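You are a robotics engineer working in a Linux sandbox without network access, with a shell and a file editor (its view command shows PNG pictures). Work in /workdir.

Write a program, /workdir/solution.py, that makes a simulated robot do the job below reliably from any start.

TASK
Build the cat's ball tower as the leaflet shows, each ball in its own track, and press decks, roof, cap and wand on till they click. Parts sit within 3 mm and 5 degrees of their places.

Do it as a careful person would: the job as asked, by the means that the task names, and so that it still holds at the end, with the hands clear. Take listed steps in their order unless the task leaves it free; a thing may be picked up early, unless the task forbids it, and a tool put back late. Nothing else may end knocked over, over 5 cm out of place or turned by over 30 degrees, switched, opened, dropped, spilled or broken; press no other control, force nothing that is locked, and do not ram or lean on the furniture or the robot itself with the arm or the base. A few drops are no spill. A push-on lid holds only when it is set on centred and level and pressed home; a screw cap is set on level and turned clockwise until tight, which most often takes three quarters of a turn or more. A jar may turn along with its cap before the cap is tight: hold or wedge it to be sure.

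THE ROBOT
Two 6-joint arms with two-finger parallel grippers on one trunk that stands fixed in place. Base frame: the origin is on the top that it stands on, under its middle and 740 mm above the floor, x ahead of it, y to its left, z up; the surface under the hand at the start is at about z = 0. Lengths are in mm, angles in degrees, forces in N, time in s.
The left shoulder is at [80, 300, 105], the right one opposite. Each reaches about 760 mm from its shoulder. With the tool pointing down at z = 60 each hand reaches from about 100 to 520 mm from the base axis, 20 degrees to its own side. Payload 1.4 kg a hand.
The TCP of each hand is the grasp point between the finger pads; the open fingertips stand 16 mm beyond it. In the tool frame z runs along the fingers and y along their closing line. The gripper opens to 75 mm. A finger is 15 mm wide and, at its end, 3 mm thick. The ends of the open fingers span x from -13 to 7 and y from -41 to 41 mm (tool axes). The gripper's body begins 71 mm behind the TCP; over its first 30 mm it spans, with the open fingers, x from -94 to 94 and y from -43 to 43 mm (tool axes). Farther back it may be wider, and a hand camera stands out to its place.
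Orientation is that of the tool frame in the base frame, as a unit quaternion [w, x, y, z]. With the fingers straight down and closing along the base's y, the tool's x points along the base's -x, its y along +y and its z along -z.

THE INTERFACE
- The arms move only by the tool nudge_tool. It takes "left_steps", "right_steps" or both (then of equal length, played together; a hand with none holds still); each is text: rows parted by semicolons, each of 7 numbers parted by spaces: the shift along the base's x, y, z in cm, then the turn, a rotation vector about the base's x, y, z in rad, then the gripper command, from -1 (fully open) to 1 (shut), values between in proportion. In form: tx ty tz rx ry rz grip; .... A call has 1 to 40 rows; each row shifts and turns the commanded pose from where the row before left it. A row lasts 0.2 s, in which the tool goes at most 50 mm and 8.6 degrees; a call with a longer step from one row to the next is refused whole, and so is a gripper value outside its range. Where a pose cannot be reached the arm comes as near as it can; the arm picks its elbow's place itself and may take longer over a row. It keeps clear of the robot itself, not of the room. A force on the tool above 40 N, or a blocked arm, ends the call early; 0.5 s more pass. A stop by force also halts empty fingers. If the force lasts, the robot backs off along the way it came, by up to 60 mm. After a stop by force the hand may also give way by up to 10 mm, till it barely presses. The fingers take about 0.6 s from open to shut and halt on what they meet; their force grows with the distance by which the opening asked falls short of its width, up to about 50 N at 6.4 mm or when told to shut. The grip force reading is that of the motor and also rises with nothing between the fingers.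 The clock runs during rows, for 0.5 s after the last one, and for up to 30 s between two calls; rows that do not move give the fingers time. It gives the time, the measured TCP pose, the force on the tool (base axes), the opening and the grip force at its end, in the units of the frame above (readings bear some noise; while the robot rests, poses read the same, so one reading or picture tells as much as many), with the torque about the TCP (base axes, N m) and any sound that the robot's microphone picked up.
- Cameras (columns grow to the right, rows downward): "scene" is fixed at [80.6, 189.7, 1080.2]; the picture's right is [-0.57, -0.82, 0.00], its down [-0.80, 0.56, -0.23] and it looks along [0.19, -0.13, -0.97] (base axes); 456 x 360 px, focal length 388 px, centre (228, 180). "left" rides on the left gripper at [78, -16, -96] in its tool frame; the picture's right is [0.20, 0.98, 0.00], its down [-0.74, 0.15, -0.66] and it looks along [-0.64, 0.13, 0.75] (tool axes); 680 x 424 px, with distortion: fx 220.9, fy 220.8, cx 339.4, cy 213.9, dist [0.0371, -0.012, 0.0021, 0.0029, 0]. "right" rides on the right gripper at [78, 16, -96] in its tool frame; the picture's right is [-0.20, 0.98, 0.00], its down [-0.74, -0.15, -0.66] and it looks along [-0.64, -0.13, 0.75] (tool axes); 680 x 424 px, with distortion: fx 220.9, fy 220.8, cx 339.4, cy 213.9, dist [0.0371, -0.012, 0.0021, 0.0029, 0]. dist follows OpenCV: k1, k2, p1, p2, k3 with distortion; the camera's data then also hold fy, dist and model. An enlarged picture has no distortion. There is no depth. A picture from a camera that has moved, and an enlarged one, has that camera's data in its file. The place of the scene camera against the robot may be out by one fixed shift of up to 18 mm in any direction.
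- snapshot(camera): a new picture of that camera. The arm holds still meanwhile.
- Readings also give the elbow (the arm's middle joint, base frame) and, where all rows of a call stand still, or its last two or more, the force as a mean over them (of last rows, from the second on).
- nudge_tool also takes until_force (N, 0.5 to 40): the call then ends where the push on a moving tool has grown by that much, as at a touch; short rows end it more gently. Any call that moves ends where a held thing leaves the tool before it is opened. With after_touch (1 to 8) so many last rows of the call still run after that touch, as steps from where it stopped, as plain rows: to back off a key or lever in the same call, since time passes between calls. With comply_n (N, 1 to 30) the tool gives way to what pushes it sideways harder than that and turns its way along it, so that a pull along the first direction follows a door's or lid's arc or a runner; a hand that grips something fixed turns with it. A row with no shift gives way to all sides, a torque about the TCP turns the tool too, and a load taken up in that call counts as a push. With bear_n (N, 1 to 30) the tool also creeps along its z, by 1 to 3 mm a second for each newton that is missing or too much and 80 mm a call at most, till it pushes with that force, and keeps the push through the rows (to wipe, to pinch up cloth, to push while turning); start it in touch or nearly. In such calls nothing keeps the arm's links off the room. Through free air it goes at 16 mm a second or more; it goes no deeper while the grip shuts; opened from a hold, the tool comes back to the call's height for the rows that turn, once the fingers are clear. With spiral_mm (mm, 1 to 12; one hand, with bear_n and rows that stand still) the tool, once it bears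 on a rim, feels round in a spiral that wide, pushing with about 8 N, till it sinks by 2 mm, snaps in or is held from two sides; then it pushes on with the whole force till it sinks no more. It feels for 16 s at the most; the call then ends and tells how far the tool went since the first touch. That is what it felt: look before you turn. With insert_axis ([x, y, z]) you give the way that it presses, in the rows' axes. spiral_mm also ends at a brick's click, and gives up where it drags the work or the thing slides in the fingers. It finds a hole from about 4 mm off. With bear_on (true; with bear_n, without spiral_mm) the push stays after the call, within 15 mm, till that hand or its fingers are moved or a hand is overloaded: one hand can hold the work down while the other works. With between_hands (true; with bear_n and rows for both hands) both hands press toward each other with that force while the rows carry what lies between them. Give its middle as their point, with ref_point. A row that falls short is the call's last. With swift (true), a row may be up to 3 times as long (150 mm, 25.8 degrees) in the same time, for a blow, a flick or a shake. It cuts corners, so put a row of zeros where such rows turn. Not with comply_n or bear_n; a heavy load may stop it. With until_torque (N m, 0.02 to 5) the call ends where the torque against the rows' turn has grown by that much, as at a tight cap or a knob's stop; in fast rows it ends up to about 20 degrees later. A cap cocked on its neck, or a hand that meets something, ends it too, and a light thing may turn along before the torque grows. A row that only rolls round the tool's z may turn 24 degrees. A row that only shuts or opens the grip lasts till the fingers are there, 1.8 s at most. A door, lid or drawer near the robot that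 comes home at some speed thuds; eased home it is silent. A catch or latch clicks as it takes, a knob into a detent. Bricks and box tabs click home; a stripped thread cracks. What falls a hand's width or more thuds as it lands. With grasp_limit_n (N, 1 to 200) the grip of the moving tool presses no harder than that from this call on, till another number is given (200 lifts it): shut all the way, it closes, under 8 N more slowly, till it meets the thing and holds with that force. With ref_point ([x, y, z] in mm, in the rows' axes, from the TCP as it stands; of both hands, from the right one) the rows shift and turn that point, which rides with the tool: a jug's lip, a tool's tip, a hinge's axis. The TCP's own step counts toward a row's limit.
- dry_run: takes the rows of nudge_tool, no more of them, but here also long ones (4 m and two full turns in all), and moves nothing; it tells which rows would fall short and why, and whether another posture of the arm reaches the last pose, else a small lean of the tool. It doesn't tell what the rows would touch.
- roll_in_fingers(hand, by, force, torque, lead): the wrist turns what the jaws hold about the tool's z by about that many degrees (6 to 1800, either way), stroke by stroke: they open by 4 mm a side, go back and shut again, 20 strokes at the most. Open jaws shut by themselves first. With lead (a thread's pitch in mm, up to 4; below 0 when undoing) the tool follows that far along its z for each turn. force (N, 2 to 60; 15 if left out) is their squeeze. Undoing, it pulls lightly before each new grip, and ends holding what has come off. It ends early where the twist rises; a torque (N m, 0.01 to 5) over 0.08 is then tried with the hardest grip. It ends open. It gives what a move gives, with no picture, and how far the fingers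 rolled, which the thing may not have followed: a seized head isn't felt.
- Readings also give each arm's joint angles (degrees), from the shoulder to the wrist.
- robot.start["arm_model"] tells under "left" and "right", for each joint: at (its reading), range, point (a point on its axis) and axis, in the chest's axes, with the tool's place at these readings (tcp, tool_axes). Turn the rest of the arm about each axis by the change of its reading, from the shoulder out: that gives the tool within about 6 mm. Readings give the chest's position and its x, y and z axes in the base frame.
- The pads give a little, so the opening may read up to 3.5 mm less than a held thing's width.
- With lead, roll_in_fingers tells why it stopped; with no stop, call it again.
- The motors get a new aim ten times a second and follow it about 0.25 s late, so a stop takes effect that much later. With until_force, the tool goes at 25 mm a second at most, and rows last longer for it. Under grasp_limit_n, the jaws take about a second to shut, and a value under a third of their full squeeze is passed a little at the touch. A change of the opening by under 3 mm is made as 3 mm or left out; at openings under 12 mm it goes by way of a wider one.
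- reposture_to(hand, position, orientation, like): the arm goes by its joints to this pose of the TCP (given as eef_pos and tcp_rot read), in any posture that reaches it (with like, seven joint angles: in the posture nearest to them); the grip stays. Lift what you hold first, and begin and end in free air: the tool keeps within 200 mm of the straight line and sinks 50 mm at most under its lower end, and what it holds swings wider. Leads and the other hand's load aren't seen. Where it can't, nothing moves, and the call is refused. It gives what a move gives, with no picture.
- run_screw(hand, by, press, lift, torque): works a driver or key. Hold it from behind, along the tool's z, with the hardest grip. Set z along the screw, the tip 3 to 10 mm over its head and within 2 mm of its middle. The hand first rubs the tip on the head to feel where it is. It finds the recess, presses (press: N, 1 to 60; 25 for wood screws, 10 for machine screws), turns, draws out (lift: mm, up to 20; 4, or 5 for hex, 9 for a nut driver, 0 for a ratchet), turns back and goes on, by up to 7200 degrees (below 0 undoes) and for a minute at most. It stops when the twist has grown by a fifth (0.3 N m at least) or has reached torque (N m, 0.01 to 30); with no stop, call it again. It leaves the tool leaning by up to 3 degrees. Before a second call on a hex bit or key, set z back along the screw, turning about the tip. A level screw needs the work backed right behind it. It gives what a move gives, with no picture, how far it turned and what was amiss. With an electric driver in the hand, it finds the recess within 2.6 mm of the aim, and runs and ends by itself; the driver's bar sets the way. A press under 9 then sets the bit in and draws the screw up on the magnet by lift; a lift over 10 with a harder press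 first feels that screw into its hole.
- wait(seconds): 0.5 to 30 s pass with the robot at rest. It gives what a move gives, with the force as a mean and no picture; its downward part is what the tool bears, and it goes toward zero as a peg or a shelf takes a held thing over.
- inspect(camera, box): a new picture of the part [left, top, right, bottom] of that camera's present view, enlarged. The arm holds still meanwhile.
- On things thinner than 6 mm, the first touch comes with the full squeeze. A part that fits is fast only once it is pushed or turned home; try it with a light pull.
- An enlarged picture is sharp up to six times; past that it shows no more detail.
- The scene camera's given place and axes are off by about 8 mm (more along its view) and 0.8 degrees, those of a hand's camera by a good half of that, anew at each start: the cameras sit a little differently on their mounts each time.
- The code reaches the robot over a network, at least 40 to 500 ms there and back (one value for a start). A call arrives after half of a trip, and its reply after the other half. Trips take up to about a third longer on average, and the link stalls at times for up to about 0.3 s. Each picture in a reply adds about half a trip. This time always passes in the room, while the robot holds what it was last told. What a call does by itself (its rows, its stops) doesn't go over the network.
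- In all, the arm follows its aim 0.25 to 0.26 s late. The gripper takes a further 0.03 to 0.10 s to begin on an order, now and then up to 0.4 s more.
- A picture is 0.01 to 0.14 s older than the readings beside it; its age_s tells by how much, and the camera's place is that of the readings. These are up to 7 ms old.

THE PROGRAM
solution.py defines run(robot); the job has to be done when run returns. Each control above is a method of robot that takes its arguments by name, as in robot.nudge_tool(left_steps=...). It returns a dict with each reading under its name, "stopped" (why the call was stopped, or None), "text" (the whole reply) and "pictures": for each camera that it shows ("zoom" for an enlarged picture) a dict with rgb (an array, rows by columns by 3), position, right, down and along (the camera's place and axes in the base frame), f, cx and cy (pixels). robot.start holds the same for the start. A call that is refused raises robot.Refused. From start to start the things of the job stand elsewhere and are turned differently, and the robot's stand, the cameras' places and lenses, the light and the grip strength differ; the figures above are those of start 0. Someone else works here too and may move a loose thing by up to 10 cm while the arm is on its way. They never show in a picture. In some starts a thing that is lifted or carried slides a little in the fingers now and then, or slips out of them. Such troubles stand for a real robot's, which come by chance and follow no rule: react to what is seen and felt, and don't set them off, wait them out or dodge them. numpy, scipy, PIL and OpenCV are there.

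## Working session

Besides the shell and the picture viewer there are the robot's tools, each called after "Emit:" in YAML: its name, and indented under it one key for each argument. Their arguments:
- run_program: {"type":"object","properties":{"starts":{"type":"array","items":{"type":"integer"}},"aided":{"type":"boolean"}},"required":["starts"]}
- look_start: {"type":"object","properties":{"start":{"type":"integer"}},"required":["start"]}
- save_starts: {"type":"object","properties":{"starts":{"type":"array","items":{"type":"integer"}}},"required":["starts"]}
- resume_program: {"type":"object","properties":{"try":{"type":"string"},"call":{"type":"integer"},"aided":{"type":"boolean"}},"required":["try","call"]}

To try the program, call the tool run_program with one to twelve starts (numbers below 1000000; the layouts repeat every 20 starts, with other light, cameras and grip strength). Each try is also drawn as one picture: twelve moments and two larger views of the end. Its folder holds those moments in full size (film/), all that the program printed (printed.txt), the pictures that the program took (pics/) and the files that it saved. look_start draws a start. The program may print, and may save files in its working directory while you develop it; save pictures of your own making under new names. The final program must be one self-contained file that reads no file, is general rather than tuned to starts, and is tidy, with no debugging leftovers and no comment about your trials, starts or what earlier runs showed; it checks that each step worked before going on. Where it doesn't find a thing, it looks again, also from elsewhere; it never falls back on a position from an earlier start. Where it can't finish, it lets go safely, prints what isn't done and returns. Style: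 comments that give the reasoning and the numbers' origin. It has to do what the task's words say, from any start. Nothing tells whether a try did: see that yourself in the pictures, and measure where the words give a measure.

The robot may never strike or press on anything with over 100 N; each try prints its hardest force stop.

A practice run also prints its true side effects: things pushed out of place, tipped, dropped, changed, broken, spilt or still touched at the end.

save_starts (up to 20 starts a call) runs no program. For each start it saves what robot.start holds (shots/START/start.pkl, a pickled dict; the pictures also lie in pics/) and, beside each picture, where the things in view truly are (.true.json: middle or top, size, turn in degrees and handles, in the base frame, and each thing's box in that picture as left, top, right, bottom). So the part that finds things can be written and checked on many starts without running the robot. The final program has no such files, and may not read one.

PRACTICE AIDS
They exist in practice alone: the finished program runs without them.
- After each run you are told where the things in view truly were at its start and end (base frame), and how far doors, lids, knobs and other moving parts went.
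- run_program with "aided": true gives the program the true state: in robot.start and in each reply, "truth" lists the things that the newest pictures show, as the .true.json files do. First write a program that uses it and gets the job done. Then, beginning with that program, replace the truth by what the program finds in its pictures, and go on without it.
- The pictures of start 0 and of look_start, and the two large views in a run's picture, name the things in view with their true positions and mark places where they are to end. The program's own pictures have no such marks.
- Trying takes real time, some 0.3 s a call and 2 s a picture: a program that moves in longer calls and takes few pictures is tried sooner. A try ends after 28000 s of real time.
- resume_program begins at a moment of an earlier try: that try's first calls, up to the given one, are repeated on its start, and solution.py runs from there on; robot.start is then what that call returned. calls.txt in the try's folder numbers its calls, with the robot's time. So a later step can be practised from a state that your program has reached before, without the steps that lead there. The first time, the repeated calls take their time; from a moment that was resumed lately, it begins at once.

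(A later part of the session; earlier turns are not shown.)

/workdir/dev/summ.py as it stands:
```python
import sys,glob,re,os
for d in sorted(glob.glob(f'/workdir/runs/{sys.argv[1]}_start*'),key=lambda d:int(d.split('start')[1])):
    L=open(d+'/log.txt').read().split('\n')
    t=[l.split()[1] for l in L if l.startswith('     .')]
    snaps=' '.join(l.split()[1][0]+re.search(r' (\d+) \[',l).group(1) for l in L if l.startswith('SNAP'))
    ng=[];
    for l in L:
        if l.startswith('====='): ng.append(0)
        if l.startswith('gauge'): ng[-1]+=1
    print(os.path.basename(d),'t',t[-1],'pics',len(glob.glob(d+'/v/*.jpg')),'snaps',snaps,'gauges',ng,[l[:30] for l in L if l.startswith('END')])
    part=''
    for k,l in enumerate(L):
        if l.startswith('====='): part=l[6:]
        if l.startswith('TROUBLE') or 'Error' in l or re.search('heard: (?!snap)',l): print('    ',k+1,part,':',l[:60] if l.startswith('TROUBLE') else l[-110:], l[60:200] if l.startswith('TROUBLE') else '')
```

Emit:
run_program:
  starts: [20,21,22,23,34,36,37,39,26,27,28,30]
  aided: true

```text
start 20: the program ran to its end; ended at 570 s after 305 calls; force stops 0; side effects: none; picture: runs/020_start20/film.png
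truly, at the start (base frame, mm): ball tower foot middle [365.0, -41.0, 30.0], turned -103.0 degrees; track ball middle [279.0, 303.0, 22.0], turned -90.0 degrees; track ball middle [279.0, 233.0, 22.0], turned -90.0 degrees; track ball middle [279.0, 163.0, 22.0], turned -90.0 degrees; catnip pot middle [257.0, -262.0, 28.0], turned -89.0 degrees; wide deck middle [432.0, 232.0, 33.0], turned -90.0 degrees; narrow deck middle [446.0, -323.0, 33.0], turned -89.0 degrees; tower roof middle [302.0, -389.0, 24.0], turned -89.0 degrees; vented cap middle [329.0, -260.0, 16.0], turned -89.0 degrees; teaser wand middle [503.0, -430.0, 59.0], turned -89.0 degrees; parts tray middle [387.0, 232.0, 7.0], turned -90.0 degrees; parts tray middle [381.0, -344.0, 9.0], turned -89.0 degrees; leaflet middle [657.0, 228.0, 133.0], turned -90.0 degrees; orange t-shirt middle [673.0, -141.0, 32.0], its own corners (two of the hem, then the upper outer ends) [[594.0, -145.0, 1.0], [666.0, -137.0, 1.0], [722.0, -239.0, 1.0], [618.0, -64.0, 1.0]], the middle of its top edge [757.0, -164.0, 5.0], 21% lying open
truly, at the end (base frame, mm): ball tower foot middle [365.0, -41.0, 30.0], turned -103.0 degrees; track ball middle [305.0, 25.0, 24.0], turned -139.0 degrees; track ball middle [315.0, 14.0, 70.0], turned -120.0 degrees; track ball middle [324.0, 4.0, 116.0], turned -105.0 degrees; catnip pot middle [364.0, -40.0, 181.0], turned -16.0 degrees; wide deck middle [365.0, -41.0, 77.0], turned -130.0 degrees; narrow deck middle [365.0, -41.0, 123.0], turned -43.0 degrees; tower roof middle [365.0, -41.0, 160.0], turned -26.0 degrees; vented cap middle [364.0, -40.0, 210.0], turned -125.0 degrees; teaser wand middle [364.0, -40.0, 264.0], turned -32.0 degrees; parts tray middle [381.0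, -344.0, 9.0], turned -89.0 degrees; parts tray middle [387.0, 232.0, 7.0], turned -90.0 degrees; leaflet middle [657.0, 228.0, 133.0], turned -90.0 degrees
Trouble with the wand: the right arm does not reach that far.

start 21: the program ran to its end; ended at 540 s after 319 calls; force stops 0; side effects: none; picture: runs/020_start21/film.png
truly, at the start (base frame, mm): ball tower foot middle [372.0, -54.0, 30.0], turned -92.0 degrees; track ball middle [274.0, 274.0, 22.0], turned -87.0 degrees; track ball middle [278.0, 204.0, 22.0], turned -87.0 degrees; track ball middle [283.0, 134.0, 22.0], turned -87.0 degrees; catnip pot middle [266.0, -239.0, 28.0], turned -95.0 degrees; wide deck middle [431.0, 213.0, 33.0], turned -87.0 degrees; narrow deck middle [447.0, -321.0, 33.0], turned -95.0 degrees; tower roof middle [296.0, -370.0, 24.0], turned -95.0 degrees; vented cap middle [338.0, -246.0, 16.0], turned -95.0 degrees; teaser wand middle [491.0, -433.0, 59.0], turned -95.0 degrees; parts tray middle [380.0, -335.0, 9.0], turned -95.0 degrees; parts tray middle [386.0, 210.0, 7.0], turned -87.0 degrees; leaflet middle [664.0, 256.0, 133.0], turned -90.0 degrees; cruet block middle [447.0, 240.0, -172.0], turned -90.0 degrees; tuna empanada slice middle [250.0, 295.0, -171.0], turned -87.0 degrees; orange t-shirt middle [673.0, -141.0, 32.0], its own corners (two of the hem, then the upper outer ends) [[594.0, -145.0, 1.0], [666.0, -137.0, 1.0], [722.0, -239.0, 1.0], [618.0, -64.0, 1.0]], the middle of its top edge [757.0, -164.0, 5.0], 21% lying open
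truly, at the end (base frame, mm): ball tower foot middle [372.0, -54.0, 30.0], turned -92.0 degrees; track ball middle [311.0, 10.0, 24.0], turned -109.0 degrees; track ball middle [322.0, 0.0, 70.0], turned -113.0 degrees; track ball middle [333.0, -10.0, 116.0], turned -100.0 degrees; catnip pot middle [372.0, -54.0, 181.0], turned -43.0 degrees; wide deck middle [372.0, -54.0, 77.0], turned -125.0 degrees; narrow deck middle [372.0, -54.0, 123.0], turned -55.0 degrees; tower roof middle [372.0, -54.0, 160.0], turned -43.0 degrees; vented cap middle [372.0, -54.0, 210.0], turned -125.0 degrees; teaser wand middle [372.0, -54.0, 264.0], turned -38.0 degrees; parts tray middle [380.0, -335.0, 9.0], turned -95.0 degrees; parts tray middle [386.0, 210.0, 7.0], turned -87.0 degrees; tuna empanada slice middle [250.0, 295.0, -171.0], turned -87.0 degrees; small serving board middle [250.0, 250.0, -189.0], turned -90.0 degrees; cruet block middle [447.0, 240.0, -172.0], turned -90.0 degrees; leaflet middle [664.0, 256.0, 133.0], turned -90.0 degrees

start 22: the program ran to its end; ended at 638 s after 300 calls; force stops 0; side effects: none; picture: runs/020_start22/film.png
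truly, at the start (base frame, mm): ball tower foot middle [362.0, -56.0, 30.0], turned -75.0 degrees; track ball middle [282.0, 290.0, 22.0], turned -90.0 degrees; track ball middle [282.0, 220.0, 22.0], turned -90.0 degrees; track ball middle [282.0, 150.0, 22.0], turned -90.0 degrees; catnip pot middle [257.0, -274.0, 28.0], turned -85.0 degrees; wide deck middle [435.0, 220.0, 33.0], turned -90.0 degrees; narrow deck middle [449.0, -323.0, 33.0], turned -85.0 degrees; tower roof middle [309.0, -398.0, 24.0], turned -85.0 degrees; vented cap middle [328.0, -268.0, 16.0], turned -85.0 degrees; teaser wand middle [512.0, -426.0, 59.0], turned -85.0 degrees; parts tray middle [385.0, -349.0, 9.0], turned -85.0 degrees; parts tray middle [390.0, 220.0, 7.0], turned -90.0 degrees; leaflet middle [671.0, 213.0, 133.0], turned -91.0 degrees; orange t-shirt middle [673.0, -141.0, 32.0], its own corners (two of the hem, then the upper outer ends) [[594.0, -145.0, 1.0], [666.0, -137.0, 1.0], [722.0, -239.0, 1.0], [618.0, -64.0, 1.0]], the middle of its top edge [757.0, -164.0, 5.0], 21% lying open
truly, at the end (base frame, mm): ball tower foot middle [362.0, -56.0, 30.0], turned -75.0 degrees; track ball middle [304.0, 11.0, 24.0], turned -137.0 degrees; track ball middle [314.0, 0.0, 70.0], turned -120.0 degrees; track ball middle [324.0, -12.0, 116.0], turned -106.0 degrees; catnip pot middle [362.0, -56.0, 181.0], turned -15.0 degrees; wide deck middle [362.0, -56.0, 77.0], turned -128.0 degrees; narrow deck middle [362.0, -56.0, 123.0], turned -42.0 degrees; tower roof middle [362.0, -56.0, 160.0], turned -25.0 degrees; vented cap middle [362.0, -56.0, 210.0], turned 17.0 degrees; teaser wand middle [362.0, -56.0, 264.0], turned -32.0 degrees; parts tray middle [385.0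, -349.0, 9.0], turned -85.0 degrees; parts tray middle [390.0, 220.0, 7.0], turned -90.0 degrees; leaflet middle [671.0, 213.0, 133.0], turned -91.0 degrees

start 23: the program ran to its end; ended at 716 s after 331 calls; force stops 0; side effects: none; picture: runs/020_start23/film.png
truly, at the start (base frame, mm): ball tower foot middle [325.0, -99.0, 30.0], turned -85.0 degrees; track ball middle [232.0, 240.0, 22.0], turned -90.0 degrees; track ball middle [232.0, 170.0, 22.0], turned -90.0 degrees; track ball middle [232.0, 100.0, 22.0], turned -90.0 degrees; catnip pot middle [235.0, -282.0, 28.0], turned -99.0 degrees; wide deck middle [385.0, 170.0, 33.0], turned -90.0 degrees; narrow deck middle [412.0, -374.0, 33.0], turned -99.0 degrees; tower roof middle [258.0, -414.0, 24.0], turned -99.0 degrees; vented cap middle [306.0, -292.0, 16.0], turned -99.0 degrees; teaser wand middle [449.0, -489.0, 59.0], turned -99.0 degrees; parts tray middle [343.0, -384.0, 9.0], turned -99.0 degrees; parts tray middle [340.0, 170.0, 7.0], turned -90.0 degrees; leaflet middle [617.0, 162.0, 133.0], turned -88.0 degrees; orange t-shirt middle [623.0, -191.0, 32.0], its own corners (two of the hem, then the upper outer ends) [[544.0, -195.0, 1.0], [616.0, -187.0, 1.0], [672.0, -289.0, 1.0], [568.0, -114.0, 1.0]], the middle of its top edge [707.0, -214.0, 5.0], 21% lying open
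truly, at the end (base frame, mm): ball tower foot middle [325.0, -99.0, 30.0], turned -85.0 degrees; track ball middle [278.0, -26.0, 24.0], turned -167.0 degrees; track ball middle [287.0, -39.0, 70.0], turned -110.0 degrees; track ball middle [295.0, -50.0, 116.0], turned -97.0 degrees; catnip pot middle [325.0, -99.0, 181.0], turned -14.0 degrees; wide deck middle [325.0, -99.0, 77.0], turned -125.0 degrees; narrow deck middle [325.0, -99.0, 123.0], turned -52.0 degrees; tower roof middle [325.0, -99.0, 160.0], turned -35.0 degrees; vented cap middle [325.0, -99.0, 210.0], turned -128.0 degrees; teaser wand middle [325.0, -99.0, 264.0], turned -36.0 degrees; parts tray middle [343.0, -384.0, 9.0], turned -99.0 degrees; parts tray middle [340.0, 170.0, 7.0], turned -90.0 degrees; leaflet middle [617.0, 162.0, 133.0], turned -88.0 degrees; orange t-shirt middle [623.0, -191.0, 32.0], its own corners (two of the hem, then the upper outer ends) [[544.0, -195.0, 1.0], [616.0, -187.0, 1.0], [672.0, -289.0, 1.0], [568.0, -114.0, 1.0]], the middle of its top edge [707.0, -214.0, 5.0], 21% lying open
Trouble with the catnip pot: the catnip pot is not where it was.

start 34: the program ran to its end; ended at 607 s after 336 calls; force stops 0; side effects: none; picture: runs/020_start34/film.png
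truly, at the start (base frame, mm): ball tower foot middle [380.0, -150.0, 30.0], turned -90.0 degrees; track ball middle [282.0, 186.0, 22.0], turned -93.0 degrees; track ball middle [279.0, 116.0, 22.0], turned -93.0 degrees; track ball middle [275.0, 46.0, 22.0], turned -93.0 degrees; catnip pot middle [258.0, -327.0, 28.0], turned -89.0 degrees; wide deck middle [431.0, 109.0, 33.0], turned -93.0 degrees; narrow deck middle [447.0, -389.0, 33.0], turned -89.0 degrees; tower roof middle [302.0, -454.0, 24.0], turned -89.0 degrees; vented cap middle [330.0, -326.0, 16.0], turned -89.0 degrees; teaser wand middle [503.0, -497.0, 59.0], turned -89.0 degrees; parts tray middle [386.0, 111.0, 7.0], turned -93.0 degrees; leaflet middle [660.0, 140.0, 133.0], turned -90.0 degrees; parts tray middle [381.0, -410.0, 9.0], turned -89.0 degrees
truly, at the end (base frame, mm): ball tower foot middle [380.0, -150.0, 30.0], turned -90.0 degrees; track ball middle [327.0, -79.0, 24.0], turned -119.0 degrees; track ball middle [338.0, -95.0, 70.0], turned -127.0 degrees; track ball middle [345.0, -103.0, 116.0], turned -96.0 degrees; catnip pot middle [380.0, -150.0, 181.0], turned -15.0 degrees; wide deck middle [380.0, -150.0, 77.0], turned -121.0 degrees; narrow deck middle [380.0, -150.0, 123.0], turned -50.0 degrees; tower roof middle [380.0, -150.0, 160.0], turned -30.0 degrees; vented cap middle [380.0, -150.0, 210.0], turned -148.0 degrees; teaser wand middle [380.0, -150.0, 264.0], turned -43.0 degrees; parts tray middle [382.0, -410.0, 9.0], turned -89.0 degrees; parts tray middle [386.0, 111.0, 7.0], turned -93.0 degrees; orange t-shirt middle [673.0, -241.0, 32.0], its own corners (two of the hem, then the upper outer ends) [[594.0, -245.0, 1.0], [666.0, -237.0, 1.0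], [722.0, -339.0, 1.0], [618.0, -164.0, 1.0]], the middle of its top edge [757.0, -264.0, 5.0], 21% lying open; leaflet middle [660.0, 140.0, 133.0], turned -90.0 degrees
Trouble with the wand: the wand caught on the rim.

start 36: the program ran to its end; ended at 641 s after 308 calls; force stops 0; side effects: none; picture: runs/020_start36/film.png
truly, at the start (base frame, mm): ball tower foot middle [377.0, -95.0, 30.0], turned -97.0 degrees; track ball middle [282.0, 240.0, 22.0], turned -90.0 degrees; track ball middle [282.0, 170.0, 22.0], turned -90.0 degrees; track ball middle [282.0, 100.0, 22.0], turned -90.0 degrees; catnip pot middle [270.0, -275.0, 28.0], turned -97.0 degrees; wide deck middle [435.0, 170.0, 33.0], turned -90.0 degrees; narrow deck middle [449.0, -361.0, 33.0], turned -97.0 degrees; tower roof middle [297.0, -407.0, 24.0], turned -97.0 degrees; vented cap middle [342.0, -283.0, 16.0], turned -97.0 degrees; teaser wand middle [491.0, -474.0, 59.0], turned -97.0 degrees; parts tray middle [390.0, 170.0, 7.0], turned -90.0 degrees; leaflet middle [673.0, 213.0, 133.0], turned -91.0 degrees; parts tray middle [382.0, -373.0, 9.0], turned -97.0 degrees
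truly, at the end (base frame, mm): ball tower foot middle [377.0, -95.0, 30.0], turned -97.0 degrees; track ball middle [323.0, -25.0, 24.0], turned -116.0 degrees; track ball middle [333.0, -37.0, 70.0], turned -112.0 degrees; track ball middle [342.0, -49.0, 116.0], turned -100.0 degrees; catnip pot middle [377.0, -95.0, 181.0], turned -39.0 degrees; wide deck middle [377.0, -95.0, 77.0], turned -122.0 degrees; narrow deck middle [377.0, -95.0, 123.0], turned -52.0 degrees; tower roof middle [377.0, -95.0, 160.0], turned -38.0 degrees; vented cap middle [377.0, -95.0, 210.0], turned -133.0 degrees; teaser wand middle [377.0, -95.0, 264.0], turned -39.0 degrees; parts tray middle [382.0, -373.0, 9.0], turned -97.0 degrees; parts tray middle [390.0, 170.0, 7.0], turned -90.0 degrees; leaflet middle [673.0, 213.0, 133.0], turned -91.0 degrees
Trouble with the wand: the right arm does not reach that far.

start 37: the program ran to its end; ended at 564 s after 296 calls; force stops 0; side effects: none; picture: runs/020_start37/film.png
truly, at the start (base frame, mm): ball tower foot middle [326.0, -112.0, 30.0], turned -94.0 degrees; track ball middle [232.0, 240.0, 22.0], turned -90.0 degrees; track ball middle [232.0, 170.0, 22.0], turned -90.0 degrees; track ball middle [232.0, 100.0, 22.0], turned -90.0 degrees; catnip pot middle [237.0, -292.0, 28.0], turned -93.0 degrees; wide deck middle [385.0, 170.0, 33.0], turned -90.0 degrees; narrow deck middle [421.0, -368.0, 33.0], turned -93.0 degrees; tower roof middle [271.0, -422.0, 24.0], turned -93.0 degrees; vented cap middle [308.0, -296.0, 16.0], turned -93.0 degrees; teaser wand middle [469.0, -478.0, 59.0], turned -93.0 degrees; parts tray middle [354.0, -384.0, 9.0], turned -93.0 degrees; parts tray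 middle [340.0, 170.0, 7.0], turned -90.0 degrees; leaflet middle [610.0, 190.0, 133.0], turned -90.0 degrees; orange t-shirt middle [623.0, -191.0, 32.0], its own corners (two of the hem, then the upper outer ends) [[544.0, -195.0, 1.0], [616.0, -187.0, 1.0], [672.0, -289.0, 1.0], [568.0, -114.0, 1.0]], the middle of its top edge [707.0, -214.0, 5.0], 21% lying open
truly, at the end (base frame, mm): ball tower foot middle [326.0, -112.0, 30.0], turned -94.0 degrees; track ball middle [276.0, -39.0, 24.0], turned -90.0 degrees; track ball middle [286.0, -51.0, 70.0], turned -113.0 degrees; track ball middle [295.0, -64.0, 116.0], turned -100.0 degrees; catnip pot middle [325.0, -112.0, 181.0], turned -20.0 degrees; wide deck middle [326.0, -112.0, 77.0], turned -125.0 degrees; narrow deck middle [326.0, -112.0, 123.0], turned -48.0 degrees; tower roof middle [326.0, -112.0, 160.0], turned -28.0 degrees; vented cap middle [325.0, -112.0, 210.0], turned -128.0 degrees; teaser wand middle [325.0, -112.0, 264.0], turned -35.0 degrees; parts tray middle [354.0, -384.0, 9.0], turned -93.0 degrees; parts tray middle [340.0, 170.0, 7.0], turned -90.0 degrees; leaflet middle [610.0, 190.0, 133.0], turned -90.0 degrees; orange t-shirt middle [623.0, -191.0, 32.0], its own corners (two of the hem, then the upper outer ends) [[544.0, -195.0, 1.0], [616.0, -187.0, 1.0], [672.0, -289.0, 1.0], [568.0, -114.0, 1.0]], the middle of its top edge [707.0, -214.0, 5.0], 21% lying open

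start 39: the program ran to its end; ended at 520 s after 306 calls; force stops 0; side effects: none; picture: runs/020_start39/film.png
truly, at the start (base frame, mm): ball tower foot middle [366.0, -49.0, 30.0], turned -92.0 degrees; track ball middle [282.0, 290.0, 22.0], turned -90.0 degrees; track ball middle [282.0, 220.0, 22.0], turned -90.0 degrees; track ball middle [282.0, 150.0, 22.0], turned -90.0 degrees; catnip pot middle [278.0, -222.0, 28.0], turned -95.0 degrees; wide deck middle [435.0, 220.0, 33.0], turned -90.0 degrees; narrow deck middle [460.0, -303.0, 33.0], turned -95.0 degrees; tower roof middle [309.0, -353.0, 24.0], turned -95.0 degrees; vented cap middle [350.0, -228.0, 16.0], turned -95.0 degrees; parts tray middle [392.0, -317.0, 9.0], turned -95.0 degrees; parts tray middle [390.0, 220.0, 7.0], turned -90.0 degrees; leaflet middle [668.0, 215.0, 133.0], turned -91.0 degrees; orange t-shirt middle [673.0, -141.0, 32.0], its own corners (two of the hem, then the upper outer ends) [[594.0, -145.0, 1.0], [666.0, -137.0, 1.0], [722.0, -239.0, 1.0], [618.0, -64.0, 1.0]], the middle of its top edge [757.0, -164.0, 5.0], 21% lying open
truly, at the end (base frame, mm): ball tower foot middle [366.0, -49.0, 30.0], turned -92.0 degrees; track ball middle [312.0, 15.0, 24.0], turned -136.0 degrees; track ball middle [317.0, 7.0, 70.0], turned -119.0 degrees; track ball middle [328.0, -5.0, 116.0], turned -104.0 degrees; catnip pot middle [365.0, -49.0, 181.0], turned -80.0 degrees; wide deck middle [366.0, -49.0, 77.0], turned -127.0 degrees; narrow deck middle [366.0, -49.0, 123.0], turned -55.0 degrees; tower roof middle [366.0, -49.0, 160.0], turned -44.0 degrees; vented cap middle [365.0, -49.0, 210.0], turned -127.0 degrees; teaser wand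 middle [365.0, -49.0, 264.0], turned -37.0 degrees; parts tray middle [392.0, -317.0, 9.0], turned -95.0 degrees; parts tray middle [390.0, 220.0, 7.0], turned -90.0 degrees; leaflet middle [668.0, 215.0, 133.0], turned -91.0 degrees

start 26: the program ran to its end; ended at 539 s after 322 calls; force stops 0; side effects: none; picture: runs/020_start26/film.png
truly, at the start (base frame, mm): ball tower foot middle [373.0, -41.0, 30.0], turned -84.0 degrees; track ball middle [282.0, 290.0, 22.0], turned -90.0 degrees; track ball middle [282.0, 220.0, 22.0], turned -90.0 degrees; track ball middle [282.0, 150.0, 22.0], turned -90.0 degrees; catnip pot middle [273.0, -219.0, 28.0], turned -93.0 degrees; wide deck middle [435.0, 220.0, 33.0], turned -90.0 degrees; narrow deck middle [458.0, -293.0, 33.0], turned -93.0 degrees; tower roof middle [309.0, -349.0, 24.0], turned -93.0 degrees; vented cap middle [345.0, -222.0, 16.0], turned -93.0 degrees; teaser wand middle [507.0, -403.0, 59.0], turned -93.0 degrees; parts tray middle [391.0, -310.0, 9.0], turned -93.0 degrees; parts tray middle [390.0, 220.0, 7.0], turned -90.0 degrees; leaflet middle [670.0, 204.0, 133.0], turned -90.0 degrees; orange t-shirt middle [673.0, -141.0, 32.0], its own corners (two of the hem, then the upper outer ends) [[594.0, -145.0, 1.0], [666.0, -137.0, 1.0], [722.0, -239.0, 1.0], [618.0, -64.0, 1.0]], the middle of its top edge [757.0, -164.0, 5.0], 21% lying open
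truly, at the end (base frame, mm): ball tower foot middle [373.0, -41.0, 30.0], turned -84.0 degrees; track ball middle [311.0, 23.0, 24.0], turned -135.0 degrees; track ball middle [322.0, 11.0, 70.0], turned -118.0 degrees; track ball middle [332.0, 2.0, 116.0], turned -103.0 degrees; catnip pot middle [373.0, -41.0, 181.0], turned -74.0 degrees; wide deck middle [373.0, -41.0, 77.0], turned -126.0 degrees; narrow deck middle [373.0, -41.0, 123.0], turned -54.0 degrees; tower roof middle [373.0, -41.0, 160.0], turned -41.0 degrees; vented cap middle [373.0, -41.0, 210.0], turned -127.0 degrees; teaser wand middle [373.0, -41.0, 264.0], turned -37.0 degrees; parts tray middle [391.0, -310.0, 9.0], turned -93.0 degrees; parts tray middle [390.0, 220.0, 7.0], turned -90.0 degrees; leaflet middle [670.0, 204.0, 133.0], turned -90.0 degrees

start 27: the program ran to its end; ended at 517 s after 299 calls; force stops 0; side effects: none; picture: runs/020_start27/film.png
truly, at the start (base frame, mm): ball tower foot middle [320.0, -38.0, 30.0], turned -94.0 degrees; track ball middle [232.0, 290.0, 22.0], turned -90.0 degrees; track ball middle [232.0, 220.0, 22.0], turned -90.0 degrees; track ball middle [232.0, 150.0, 22.0], turned -90.0 degrees; catnip pot middle [231.0, -236.0, 28.0], turned -88.0 degrees; wide deck middle [385.0, 220.0, 33.0], turned -90.0 degrees; narrow deck middle [421.0, -296.0, 33.0], turned -88.0 degrees; tower roof middle [277.0, -363.0, 24.0], turned -88.0 degrees; vented cap middle [303.0, -234.0, 16.0], turned -88.0 degrees; teaser wand middle [478.0, -403.0, 59.0], turned -88.0 degrees; parts tray middle [356.0, -318.0, 9.0], turned -88.0 degrees; parts tray middle [340.0, 220.0, 7.0], turned -90.0 degrees; leaflet middle [623.0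, 262.0, 133.0], turned -89.0 degrees; orange t-shirt middle [623.0, -141.0, 32.0], its own corners (two of the hem, then the upper outer ends) [[544.0, -145.0, 1.0], [616.0, -137.0, 1.0], [672.0, -239.0, 1.0], [568.0, -64.0, 1.0]], the middle of its top edge [707.0, -164.0, 5.0], 21% lying open
truly, at the end (base frame, mm): ball tower foot middle [320.0, -38.0, 30.0], turned -94.0 degrees; track ball middle [265.0, 32.0, 24.0], turned -98.0 degrees; track ball middle [274.0, 21.0, 70.0], turned -158.0 degrees; track ball middle [283.0, 8.0, 116.0], turned -104.0 degrees; catnip pot middle [320.0, -38.0, 181.0], turned -24.0 degrees; wide deck middle [320.0, -38.0, 77.0], turned -129.0 degrees; narrow deck middle [320.0, -38.0, 123.0], turned -43.0 degrees; tower roof middle [320.0, -38.0, 160.0], turned -27.0 degrees; vented cap middle [320.0, -38.0, 210.0], turned -127.0 degrees; teaser wand middle [320.0, -38.0, 264.0], turned -29.0 degrees; parts tray middle [356.0, -318.0, 9.0], turned -88.0 degrees; parts tray middle [340.0, 220.0, 7.0], turned -90.0 degrees; leaflet middle [623.0, 262.0, 133.0], turned -89.0 degrees; orange t-shirt middle [623.0, -141.0, 32.0], its own corners (two of the hem, then the upper outer ends) [[544.0, -145.0, 1.0], [616.0, -137.0, 1.0], [672.0, -239.0, 1.0], [568.0, -64.0, 1.0]], the middle of its top edge [707.0, -164.0, 5.0], 21% lying open

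start 28: the program ran to its end; ended at 625 s after 302 calls; force stops 0; side effects: none; picture: runs/020_start28/film.png
truly, at the start (base frame, mm): ball tower foot middle [379.0, 62.0, 30.0], turned -86.0 degrees; track ball middle [282.0, 390.0, 22.0], turned -90.0 degrees; track ball middle [282.0, 320.0, 22.0], turned -90.0 degrees; track ball middle [282.0, 250.0, 22.0], turned -90.0 degrees; catnip pot middle [272.0, -137.0, 28.0], turned -99.0 degrees; wide deck middle [435.0, 320.0, 33.0], turned -90.0 degrees; narrow deck middle [447.0, -230.0, 33.0], turned -99.0 degrees; tower roof middle [293.0, -270.0, 24.0], turned -99.0 degrees; vented cap middle [343.0, -148.0, 16.0], turned -99.0 degrees; teaser wand middle [484.0, -346.0, 59.0], turned -99.0 degrees; parts tray middle [390.0, 320.0, 7.0], turned -90.0 degrees; parts tray middle [379.0, -240.0, 9.0], turned -99.0 degrees; leaflet middle [667.0, 355.0, 133.0], turned -89.0 degrees; orange t-shirt middle [673.0, -41.0, 32.0], its own corners (two of the hem, then the upper outer ends) [[594.0, -45.0, 1.0], [666.0, -37.0, 1.0], [722.0, -139.0, 1.0], [618.0, 36.0, 1.0]], the middle of its top edge [757.0, -64.0, 5.0], 21% lying open
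truly, at the end (base frame, mm): ball tower foot middle [379.0, 62.0, 30.0], turned -86.0 degrees; track ball middle [309.0, 116.0, 24.0], turned -149.0 degrees; track ball middle [320.0, 107.0, 70.0], turned -132.0 degrees; track ball middle [333.0, 96.0, 116.0], turned -115.0 degrees; catnip pot middle [379.0, 62.0, 181.0], turned -87.0 degrees; wide deck middle [379.0, 62.0, 77.0], turned -130.0 degrees; narrow deck middle [379.0, 62.0, 123.0], turned -60.0 degrees; tower roof middle [379.0, 62.0, 160.0], turned -58.0 degrees; vented cap middle [379.0, 62.0, 210.0], turned -117.0 degrees; teaser wand middle [379.0, 62.0, 264.0], turned -42.0 degrees; parts tray middle [390.0, 320.0, 7.0], turned -90.0 degrees; parts tray middle [379.0, -240.0, 9.0], turned -99.0 degrees; leaflet middle [667.0, 355.0, 133.0], turned -89.0 degrees

start 30: the program ran to its end; ended at 632 s after 305 calls; force stops 0; side effects: none; picture: runs/020_start30/film.png
truly, at the start (base frame, mm): ball tower foot middle [337.0, 5.0, 30.0], turned 173.0 degrees; track ball middle [282.0, 340.0, 22.0], turned -90.0 degrees; track ball middle [282.0, 270.0, 22.0], turned -90.0 degrees; track ball middle [282.0, 200.0, 22.0], turned -90.0 degrees; catnip pot middle [266.0, -183.0, 28.0], turned -99.0 degrees; wide deck middle [435.0, 270.0, 33.0], turned -90.0 degrees; narrow deck middle [442.0, -276.0, 33.0], turned -99.0 degrees; tower roof middle [288.0, -316.0, 24.0], turned -99.0 degrees; vented cap middle [337.0, -194.0, 16.0], turned -99.0 degrees; teaser wand middle [478.0, -390.0, 59.0], turned -99.0 degrees; parts tray middle [390.0, 270.0, 7.0], turned -90.0 degrees; parts tray middle [373.0, -285.0, 9.0], turned -99.0 degrees; leaflet middle [661.0,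 257.0, 133.0], turned -90.0 degrees; orange t-shirt middle [673.0, -91.0, 32.0], its own corners (two of the hem, then the upper outer ends) [[594.0, -95.0, 1.0], [666.0, -87.0, 1.0], [722.0, -189.0, 1.0], [618.0, -14.0, 1.0]], the middle of its top edge [757.0, -114.0, 5.0], 21% lying open
truly, at the end (base frame, mm): ball tower foot middle [337.0, 5.0, 30.0], turned 173.0 degrees; track ball middle [278.0, 72.0, 24.0], turned -148.0 degrees; track ball middle [288.0, 60.0, 70.0], turned -129.0 degrees; track ball middle [297.0, 48.0, 116.0], turned -112.0 degrees; catnip pot middle [337.0, 6.0, 181.0], turned -78.0 degrees; wide deck middle [337.0, 5.0, 77.0], turned -133.0 degrees; narrow deck middle [337.0, 5.0, 123.0], turned -56.0 degrees; tower roof middle [337.0, 5.0, 160.0], turned -49.0 degrees; vented cap middle [337.0, 6.0, 210.0], turned -117.0 degrees; teaser wand middle [337.0, 6.0, 264.0], turned -40.0 degrees; parts tray middle [373.0, -285.0, 9.0], turned -99.0 degrees; parts tray middle [390.0, 270.0, 7.0], turned -90.0 degrees; leaflet middle [661.0, 257.0, 133.0], turned -90.0 degrees
```

```bash
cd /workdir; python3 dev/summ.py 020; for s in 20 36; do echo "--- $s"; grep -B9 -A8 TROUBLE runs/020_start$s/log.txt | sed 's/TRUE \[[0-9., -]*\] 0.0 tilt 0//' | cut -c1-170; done
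```

```text
020_start20 t 569.5 pics 128 snaps w24 n24 r24 c16 w24 gauges [0, 3, 0, 3, 0, 3, 3, 4, 1, 4] ['END real 721.23 cpu 46.08']
     311 wand right 44 : TROUBLE the right arm does not reach that far 
020_start21 t 540.0 pics 136 snaps w20 n24 r24 c24 w20 gauges [0, 4, 0, 3, 0, 3, 4, 5, 6] ['END real 707.98 cpu 49.63']
020_start22 t 637.6 pics 123 snaps w24 n24 r24 c24 w28 gauges [0, 3, 0, 3, 0, 3, 3, 3, 4] ['END real 763.47 cpu 43.87']
020_start23 t 715.5 pics 143 snaps w24 n24 r28 c16 w20 gauges [0, 4, 0, 4, 0, 3, 0, 3, 4, 9] ['END real 868.82 cpu 51.45']
     230 catnip pot right 31 : TROUBLE the catnip pot is not where it was 
020_start26 t 539.0 pics 137 snaps w24 n24 r28 c20 w20 gauges [0, 3, 0, 3, 0, 3, 4, 5, 9] ['END real 713.21 cpu 50.08']
020_start27 t 517.4 pics 124 snaps w24 n24 r24 c20 w24 gauges [0, 4, 0, 3, 0, 3, 3, 3, 4] ['END real 651.48 cpu 44.61']
020_start28 t 624.8 pics 125 snaps w24 n24 r24 c20 gauges [0, 4, 0, 4, 0, 4, 3, 4, 4] ['END real 774.33 cpu 46.0']
020_start30 t 632.3 pics 126 snaps w24 n20 r24 c28 w24 gauges [0, 3, 0, 3, 0, 3, 4, 4, 4] ['END real 778.06 cpu 45.04']
020_start34 t 607.1 pics 143 snaps w24 n28 r28 c20 w24 gauges [0, 4, 0, 3, 0, 3, 4, 3, 7, 3] ['END real 803.53 cpu 53.33']
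     359 wand right 40 : TROUBLE the wand caught on the rim 
020_start36 t 641.0 pics 129 snaps w24 n24 r24 c20 w24 gauges [0, 3, 0, 3, 0, 3, 3, 4, 1, 5] ['END real 788.94 cpu 47.09']
     313 wand right 42 : TROUBLE the right arm does not reach that far 
020_start37 t 564.1 pics 121 snaps w24 n24 r28 c20 w20 gauges [0, 3, 0, 3, 0, 3, 3, 3, 4] ['END real 707.22 cpu 44.19']
020_start39 t 520.0 pics 129 snaps w24 n20 r24 c20 w20 gauges [0, 3, 0, 3, 0, 3, 4, 5, 5] ['END real 663.69 cpu 47.07']
--- 20
     . 494.2 r 10 [ 492.6 -433.   137.2] e [-1.7 -0.9 -7.4] [ 0.4  0.6 -0.1] F [ 0.4  0.3 -1.6] w 25.4 
load wand [-1.   1.5  0.1] [-0.4 -1.1  0.3] pad [-1.8  0.7  1. ] 0.94 TRUE [502.0, -431.0] 42.0 tilt 2 [v110]
     . 503.3 r 40 [400.  -82.  342.6] e [ 5.4  3.2 -6.6] [ 0.   0.9 -0.1] F [ 0.6 -1.  -0.9] w 25.4 
     . 506.0 r 10 [357.5 -41.1 344.9] e [-0.5 -1.3 -4.9] [-0.5  0.7 -0.2] F [-0.9  0.3 -0.8] w 25.4 
load wand [ 0.1  0.1 -0. ] [-0.1  0.3  0.1] pad [-2.1  0.6  1.3] 0.96 TRUE [365.0, -38.0] 250.0 tilt 1 [v111]
   sight right wand [-3.7 -8.8 47.2] [9.4 0.1] 0.99 0.74 surprise [ 0.1  0.2 -0.1] TRUE [365.0, -38.0] 250.0 tilt 1  [v112]
   sight left wand [-0.5 17.5 42.1] [9.9 0.3] 0.58 0.9 surprise [ 3.9 26.6 -5.7] TRUE [365.0, -38.0] 250.0 tilt 1  [v113]
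   fused [11.5  4.  33.9]
gauge wand gap 22.37 miss 26.51 slant 9.48
TROUBLE the right arm does not reach that far
     . 509.7 r 8 [357.1 -41.6 373.4] e [-0.5 -1.9 -1.9] [-0.2  0.3 -0.2] F [3.1 0.7 4.2] w 25.4 
===== wand right 44
     . 511.7 l 6 [252.9  76.5 338.7] e [-0.3 -0.4  2.9] [-0.5 -0.3 -0.2] F [-0.3  1.  -0.5] w 75.0 
tower left [ 0.5 -0.6  0.1] 0.11 0.91  [v114]
     . 515.0 r 9 [358.9 -49.9 345.2] e [-2.1  1.5 -4.7] [-0.4  0.8  0.5] F [2.5 2.3 4. ] w 25.4 
load wand [-0.   0.  -0.1] [ 0.  -0.3 -0. ] pad [-2.2  0.6  1.4] 0.97 TRUE [365.0, -45.0] 250.0 tilt 2 [v115]
   sight right wand [ 2.   7.2 40.4] [0.  0.1] 0.98 0.72 surprise [-0.1  0.2 -0.1] TRUE [365.0, -45.0] 250.0 tilt 2  [v116]
   sight left wand [ 3.7 -5.2 40.5] [ 3.  -0.4] 0.7 0.89 surprise [  1.6 -12.2   0.4] TRUE [365.0, -45.0] 250.0 tilt 2  [v117]
--- 36
     . 552.2 r 10 [ 485.5 -477.5  137.3] e [ 0.5  1.3 -7.6] [ 0.6  0.6 -0.4] F [ 1.7  0.1 -1.1] w 25.7 
load wand [-0.3  1.1 -0.1] [-0.3 -1.3  0.3] pad [-0.1  0.4  2.1] 0.94 TRUE [490.0, -476.0] 41.0 tilt 2 [v109]
     . 561.9 r 40 [ 389.4 -110.4  345.8] e [ 8.   3.5 -4.3] [ 0.5  0.3 -0.5] F [2.6 1.6 1.5] w 25.4 
     . 564.1 r 7 [374.5 -95.8 349.2] e [ 1.5  1.3 -1.7] [-0.   0.3  0. ] F [-1.6 -0.8 -3.2] w 25.4 
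load wand [ 0.1  0.  -0.1] [ 0.   0.2 -0. ] pad [-0.3  0.5  2.2] 0.93 TRUE [381.0, -92.0] 253.0 tilt 2 [v110]
   sight right wand [-4.1 -7.9 53. ] [ 9.2 -2.4] 0.95 0.72 surprise [ 0.2  0.  -0.1] TRUE [381.0, -92.0] 253.0 tilt 2  [v111]
   sight left wand [ 7.9 20.5 45.1] [10.1 -3.9] 0.65 0.94 surprise [11.4 28.9 -9.1] TRUE [381.0, -92.0] 253.0 tilt 2  [v112]
   fused [18.9  7.7 37.4]
gauge wand gap 25.86 miss 38.44 slant 10.89
TROUBLE the right arm does not reach that far
     . 568.9 r 8 [377.1 -95.5 378.6] e [0.9 0.3 0. ] [ 0.2  0.1 -0.6] F [1.4 1.7 3.3] w 25.4 
===== wand right 42
     . 571.0 l 6 [279.5  44.  334.9] e [ 2.2  0.8 -2.4] [-0.2 -0.2 -0.1] F [-2.1  3.1 -4.8] w 74.9 
tower left [ 0.1 -0.2 -0.1] 0.03 0.93  [v113]
     . 574.4 r 7 [389.4 -86.3 349. ] e [ 1.7  0.8 -1.9] [ 0.1  0.2 -0.1] F [-2.7 -1.  -4.5] w 25.4 
load wand [ 0.1  0.  -0.2] [ 0.1 -0.4 -0.1] pad [-0.1  0.6  2. ] 0.94 TRUE [396.0, -82.0] 255.0 tilt 3 [v114]
   sight right wand [ 1.5 -7.5 50.3] [ 2.1 -5.6] 0.95 0.5 surprise [ 0.2  0.2 -0.1] TRUE [396.0, -82.0] 255.0 tilt 3  [v115]
   sight left wand [21.5 14.9 45.8] [-0.1 -3.9] 0.82 0.93 surprise [19.4 22.9 -4.4] TRUE [396.0, -82.0] 255.0 tilt 3  [v116]
```

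```bash
cd /workdir; for s in 34; do echo "--- $s"; grep -B26 -A8 TROUBLE runs/020_start$s/log.txt | sed 's/TRUE \[[0-9., -]*\] 0.0 tilt 0//' | cut -c1-170; done
```

```text
--- 34
gauge wand gap 3.05 miss 2.14 slant 0.48
     . 529.4 r 12 [ 369.5 -149.3  316.2] e [-0.2  0.  -5.7] [-0.4  1.1  0. ] F [ 1.4 -0.5  1.7] w 25.9 
   sight right wand [-3.  -1.4 11.2] [-0.5  1. ] 0.98 0.95 surprise [ 0.1 -0.2 -0.3] TRUE [378.0, -151.0] 222.0 tilt 1  [v121]
   sight left wand [-2.9 -3.  11.3] [0.4 1.3] 0.82 0.91 surprise [ 0.2 -1.6  0.2] TRUE [378.0, -151.0] 222.0 tilt 1  [v122]
   fused [-3.8 -1.8 11.9]
gauge wand gap 0.44 miss 3.85 slant 0.84
     . 533.6 r 12 [ 369.5 -150.3  323.9] e [ 0.2 -0.8 -1.4] [-0.1  0.4 -0.1] F [-2.6 -1.7 -3.7] w 25.9 
   sight right wand [-0.9 -1.  19.6] [ 0.3 -1.2] 0.96 0.94 surprise [0.1 0.  0.5] TRUE [378.0, -151.0] 230.0 tilt 0  [v123]
   sight left wand [-0.1 -3.8 19.6] [-0.2 -1. ] 0.82 0.92 surprise [ 0.8 -2.8  0.1] TRUE [378.0, -151.0] 230.0 tilt 0  [v124]
   fused [-1.9 -1.4 20.9]
gauge wand gap 9.38 miss 4.31 slant 0.76
     . 538.1 r 12 [ 369.  -148.8  320.3] e [-0.4  0.6 -1.6] [ 0.1  0.5 -0.2] F [-1.8 -1.4 -3.9] w 25.9 
   sight right wand [-2.5  0.3 16.2] [ 0.5 -0.4] 0.97 0.9 surprise [-0.2 -0.  -0. ] TRUE [378.0, -150.0] 226.0 tilt 0  [v125]
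   sight left wand [-1.3 -2.4 16.2] [-0.9 -1.1] 0.8 0.92 surprise [ 1.3 -2.8  0. ] TRUE [378.0, -150.0] 226.0 tilt 0  [v126]
   fused [-3.1  0.  17.6]
gauge wand gap 6.05 miss 1.96 slant 0.4
     . 542.5 r 12 [ 369.  -150.2  319.6] e [-0.5 -0.1 -1.5] [-0.1  0.4  0.1] F [-2.  -2.4 -5. ] w 25.9 
   sight right wand [-2.8 -1.9 16. ] [-0.1 -0.1] 0.98 0.95 surprise [-0.  -0.2 -0. ] TRUE [377.0, -152.0] 226.0 tilt 0  [v127]
   sight left wand [-1.4 -4.5 16. ] [-1.2 -0.8] 0.83 0.9 surprise [ 1.3 -2.6  0.1] TRUE [377.0, -151.0] 226.0 tilt 0  [v128]
   fused [-3.2 -2.1 17.3]
gauge wand gap 5.8 miss 0.55 slant 0.2
     . 545.4 r 5 [ 372.4 -148.2  314.4] e [-5.7 -2.3  8. ] [ 0.6 -1.2  0. ] F [-1.1 -0.4  2.2] w 25.9 
     . 547.7 r 8 [ 368.7 -150.6  314.7] e [-4.4 -2.4 10.9] [ 0.8 -1.7 -0.1] F [-1.7 -0.3  2.2] w 25.9 
   sight right wand [-0.7 -0.8 11.2] [ 0.7 -1.8] 0.95 0.96 surprise [-0.6 -0.3  0. ] TRUE [378.0, -151.0] 221.0 tilt 1  [v129]
   sight left wand [ 0.7 -3.4 10.4] [ 1.5 -1.2] 0.81 0.91 surprise [ 1.8 -2.9 -1. ] TRUE [378.0, -151.0] 221.0 tilt 1  [v130]
   fused [-1.2 -1.  11.8]
TROUBLE the wand caught on the rim
     . 551.2 r 8 [ 370.5 -149.4  345.9] e [ 1.4  1.3 -0.3] [ 0.2 -0.1  0.1] F [ 0.2 -1.1 -1.2] w 25.9 
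===== wand right 40
     . 553.1 l 6 [280.  -24.1 333.2] e [ 0.1 -1.7 -0.9] [-0.3 -0.  -0.3] F [-1.   0.6 -4.6] w 75.0 
tower left [ 0.4  0.  -0.2] 0.12 0.94  [v131]
     . 556.0 r 7 [ 371.7 -160.7  346.7] e [-2.5  3.2 -5.1] [-0.6  1.3  0.8] F [0.7 1.4 1. ] w 25.8 
load wand [-0.1 -0.  -0. ] [ 0.1 -0.5 -0.1] pad [-2.4  0.6  2.1] 0.97 TRUE [380.0, -160.0] 252.0 tilt 2 [v132]
   sight right wand [10.9 -2.7 34.4] [-3.3 -1. ] 0.98 0.73 surprise [ 0.1  0.  -0. ] TRUE [380.0, -160.0] 252.0 tilt 2  [v133]
   sight left wand [  2.4 -11.4  42.6] [-0.5 -3. ] 0.8 0.92 surprise [-8.7 -8.1  8.2] TRUE [380.0, -160.0] 252.0 tilt 2  [v134]
```

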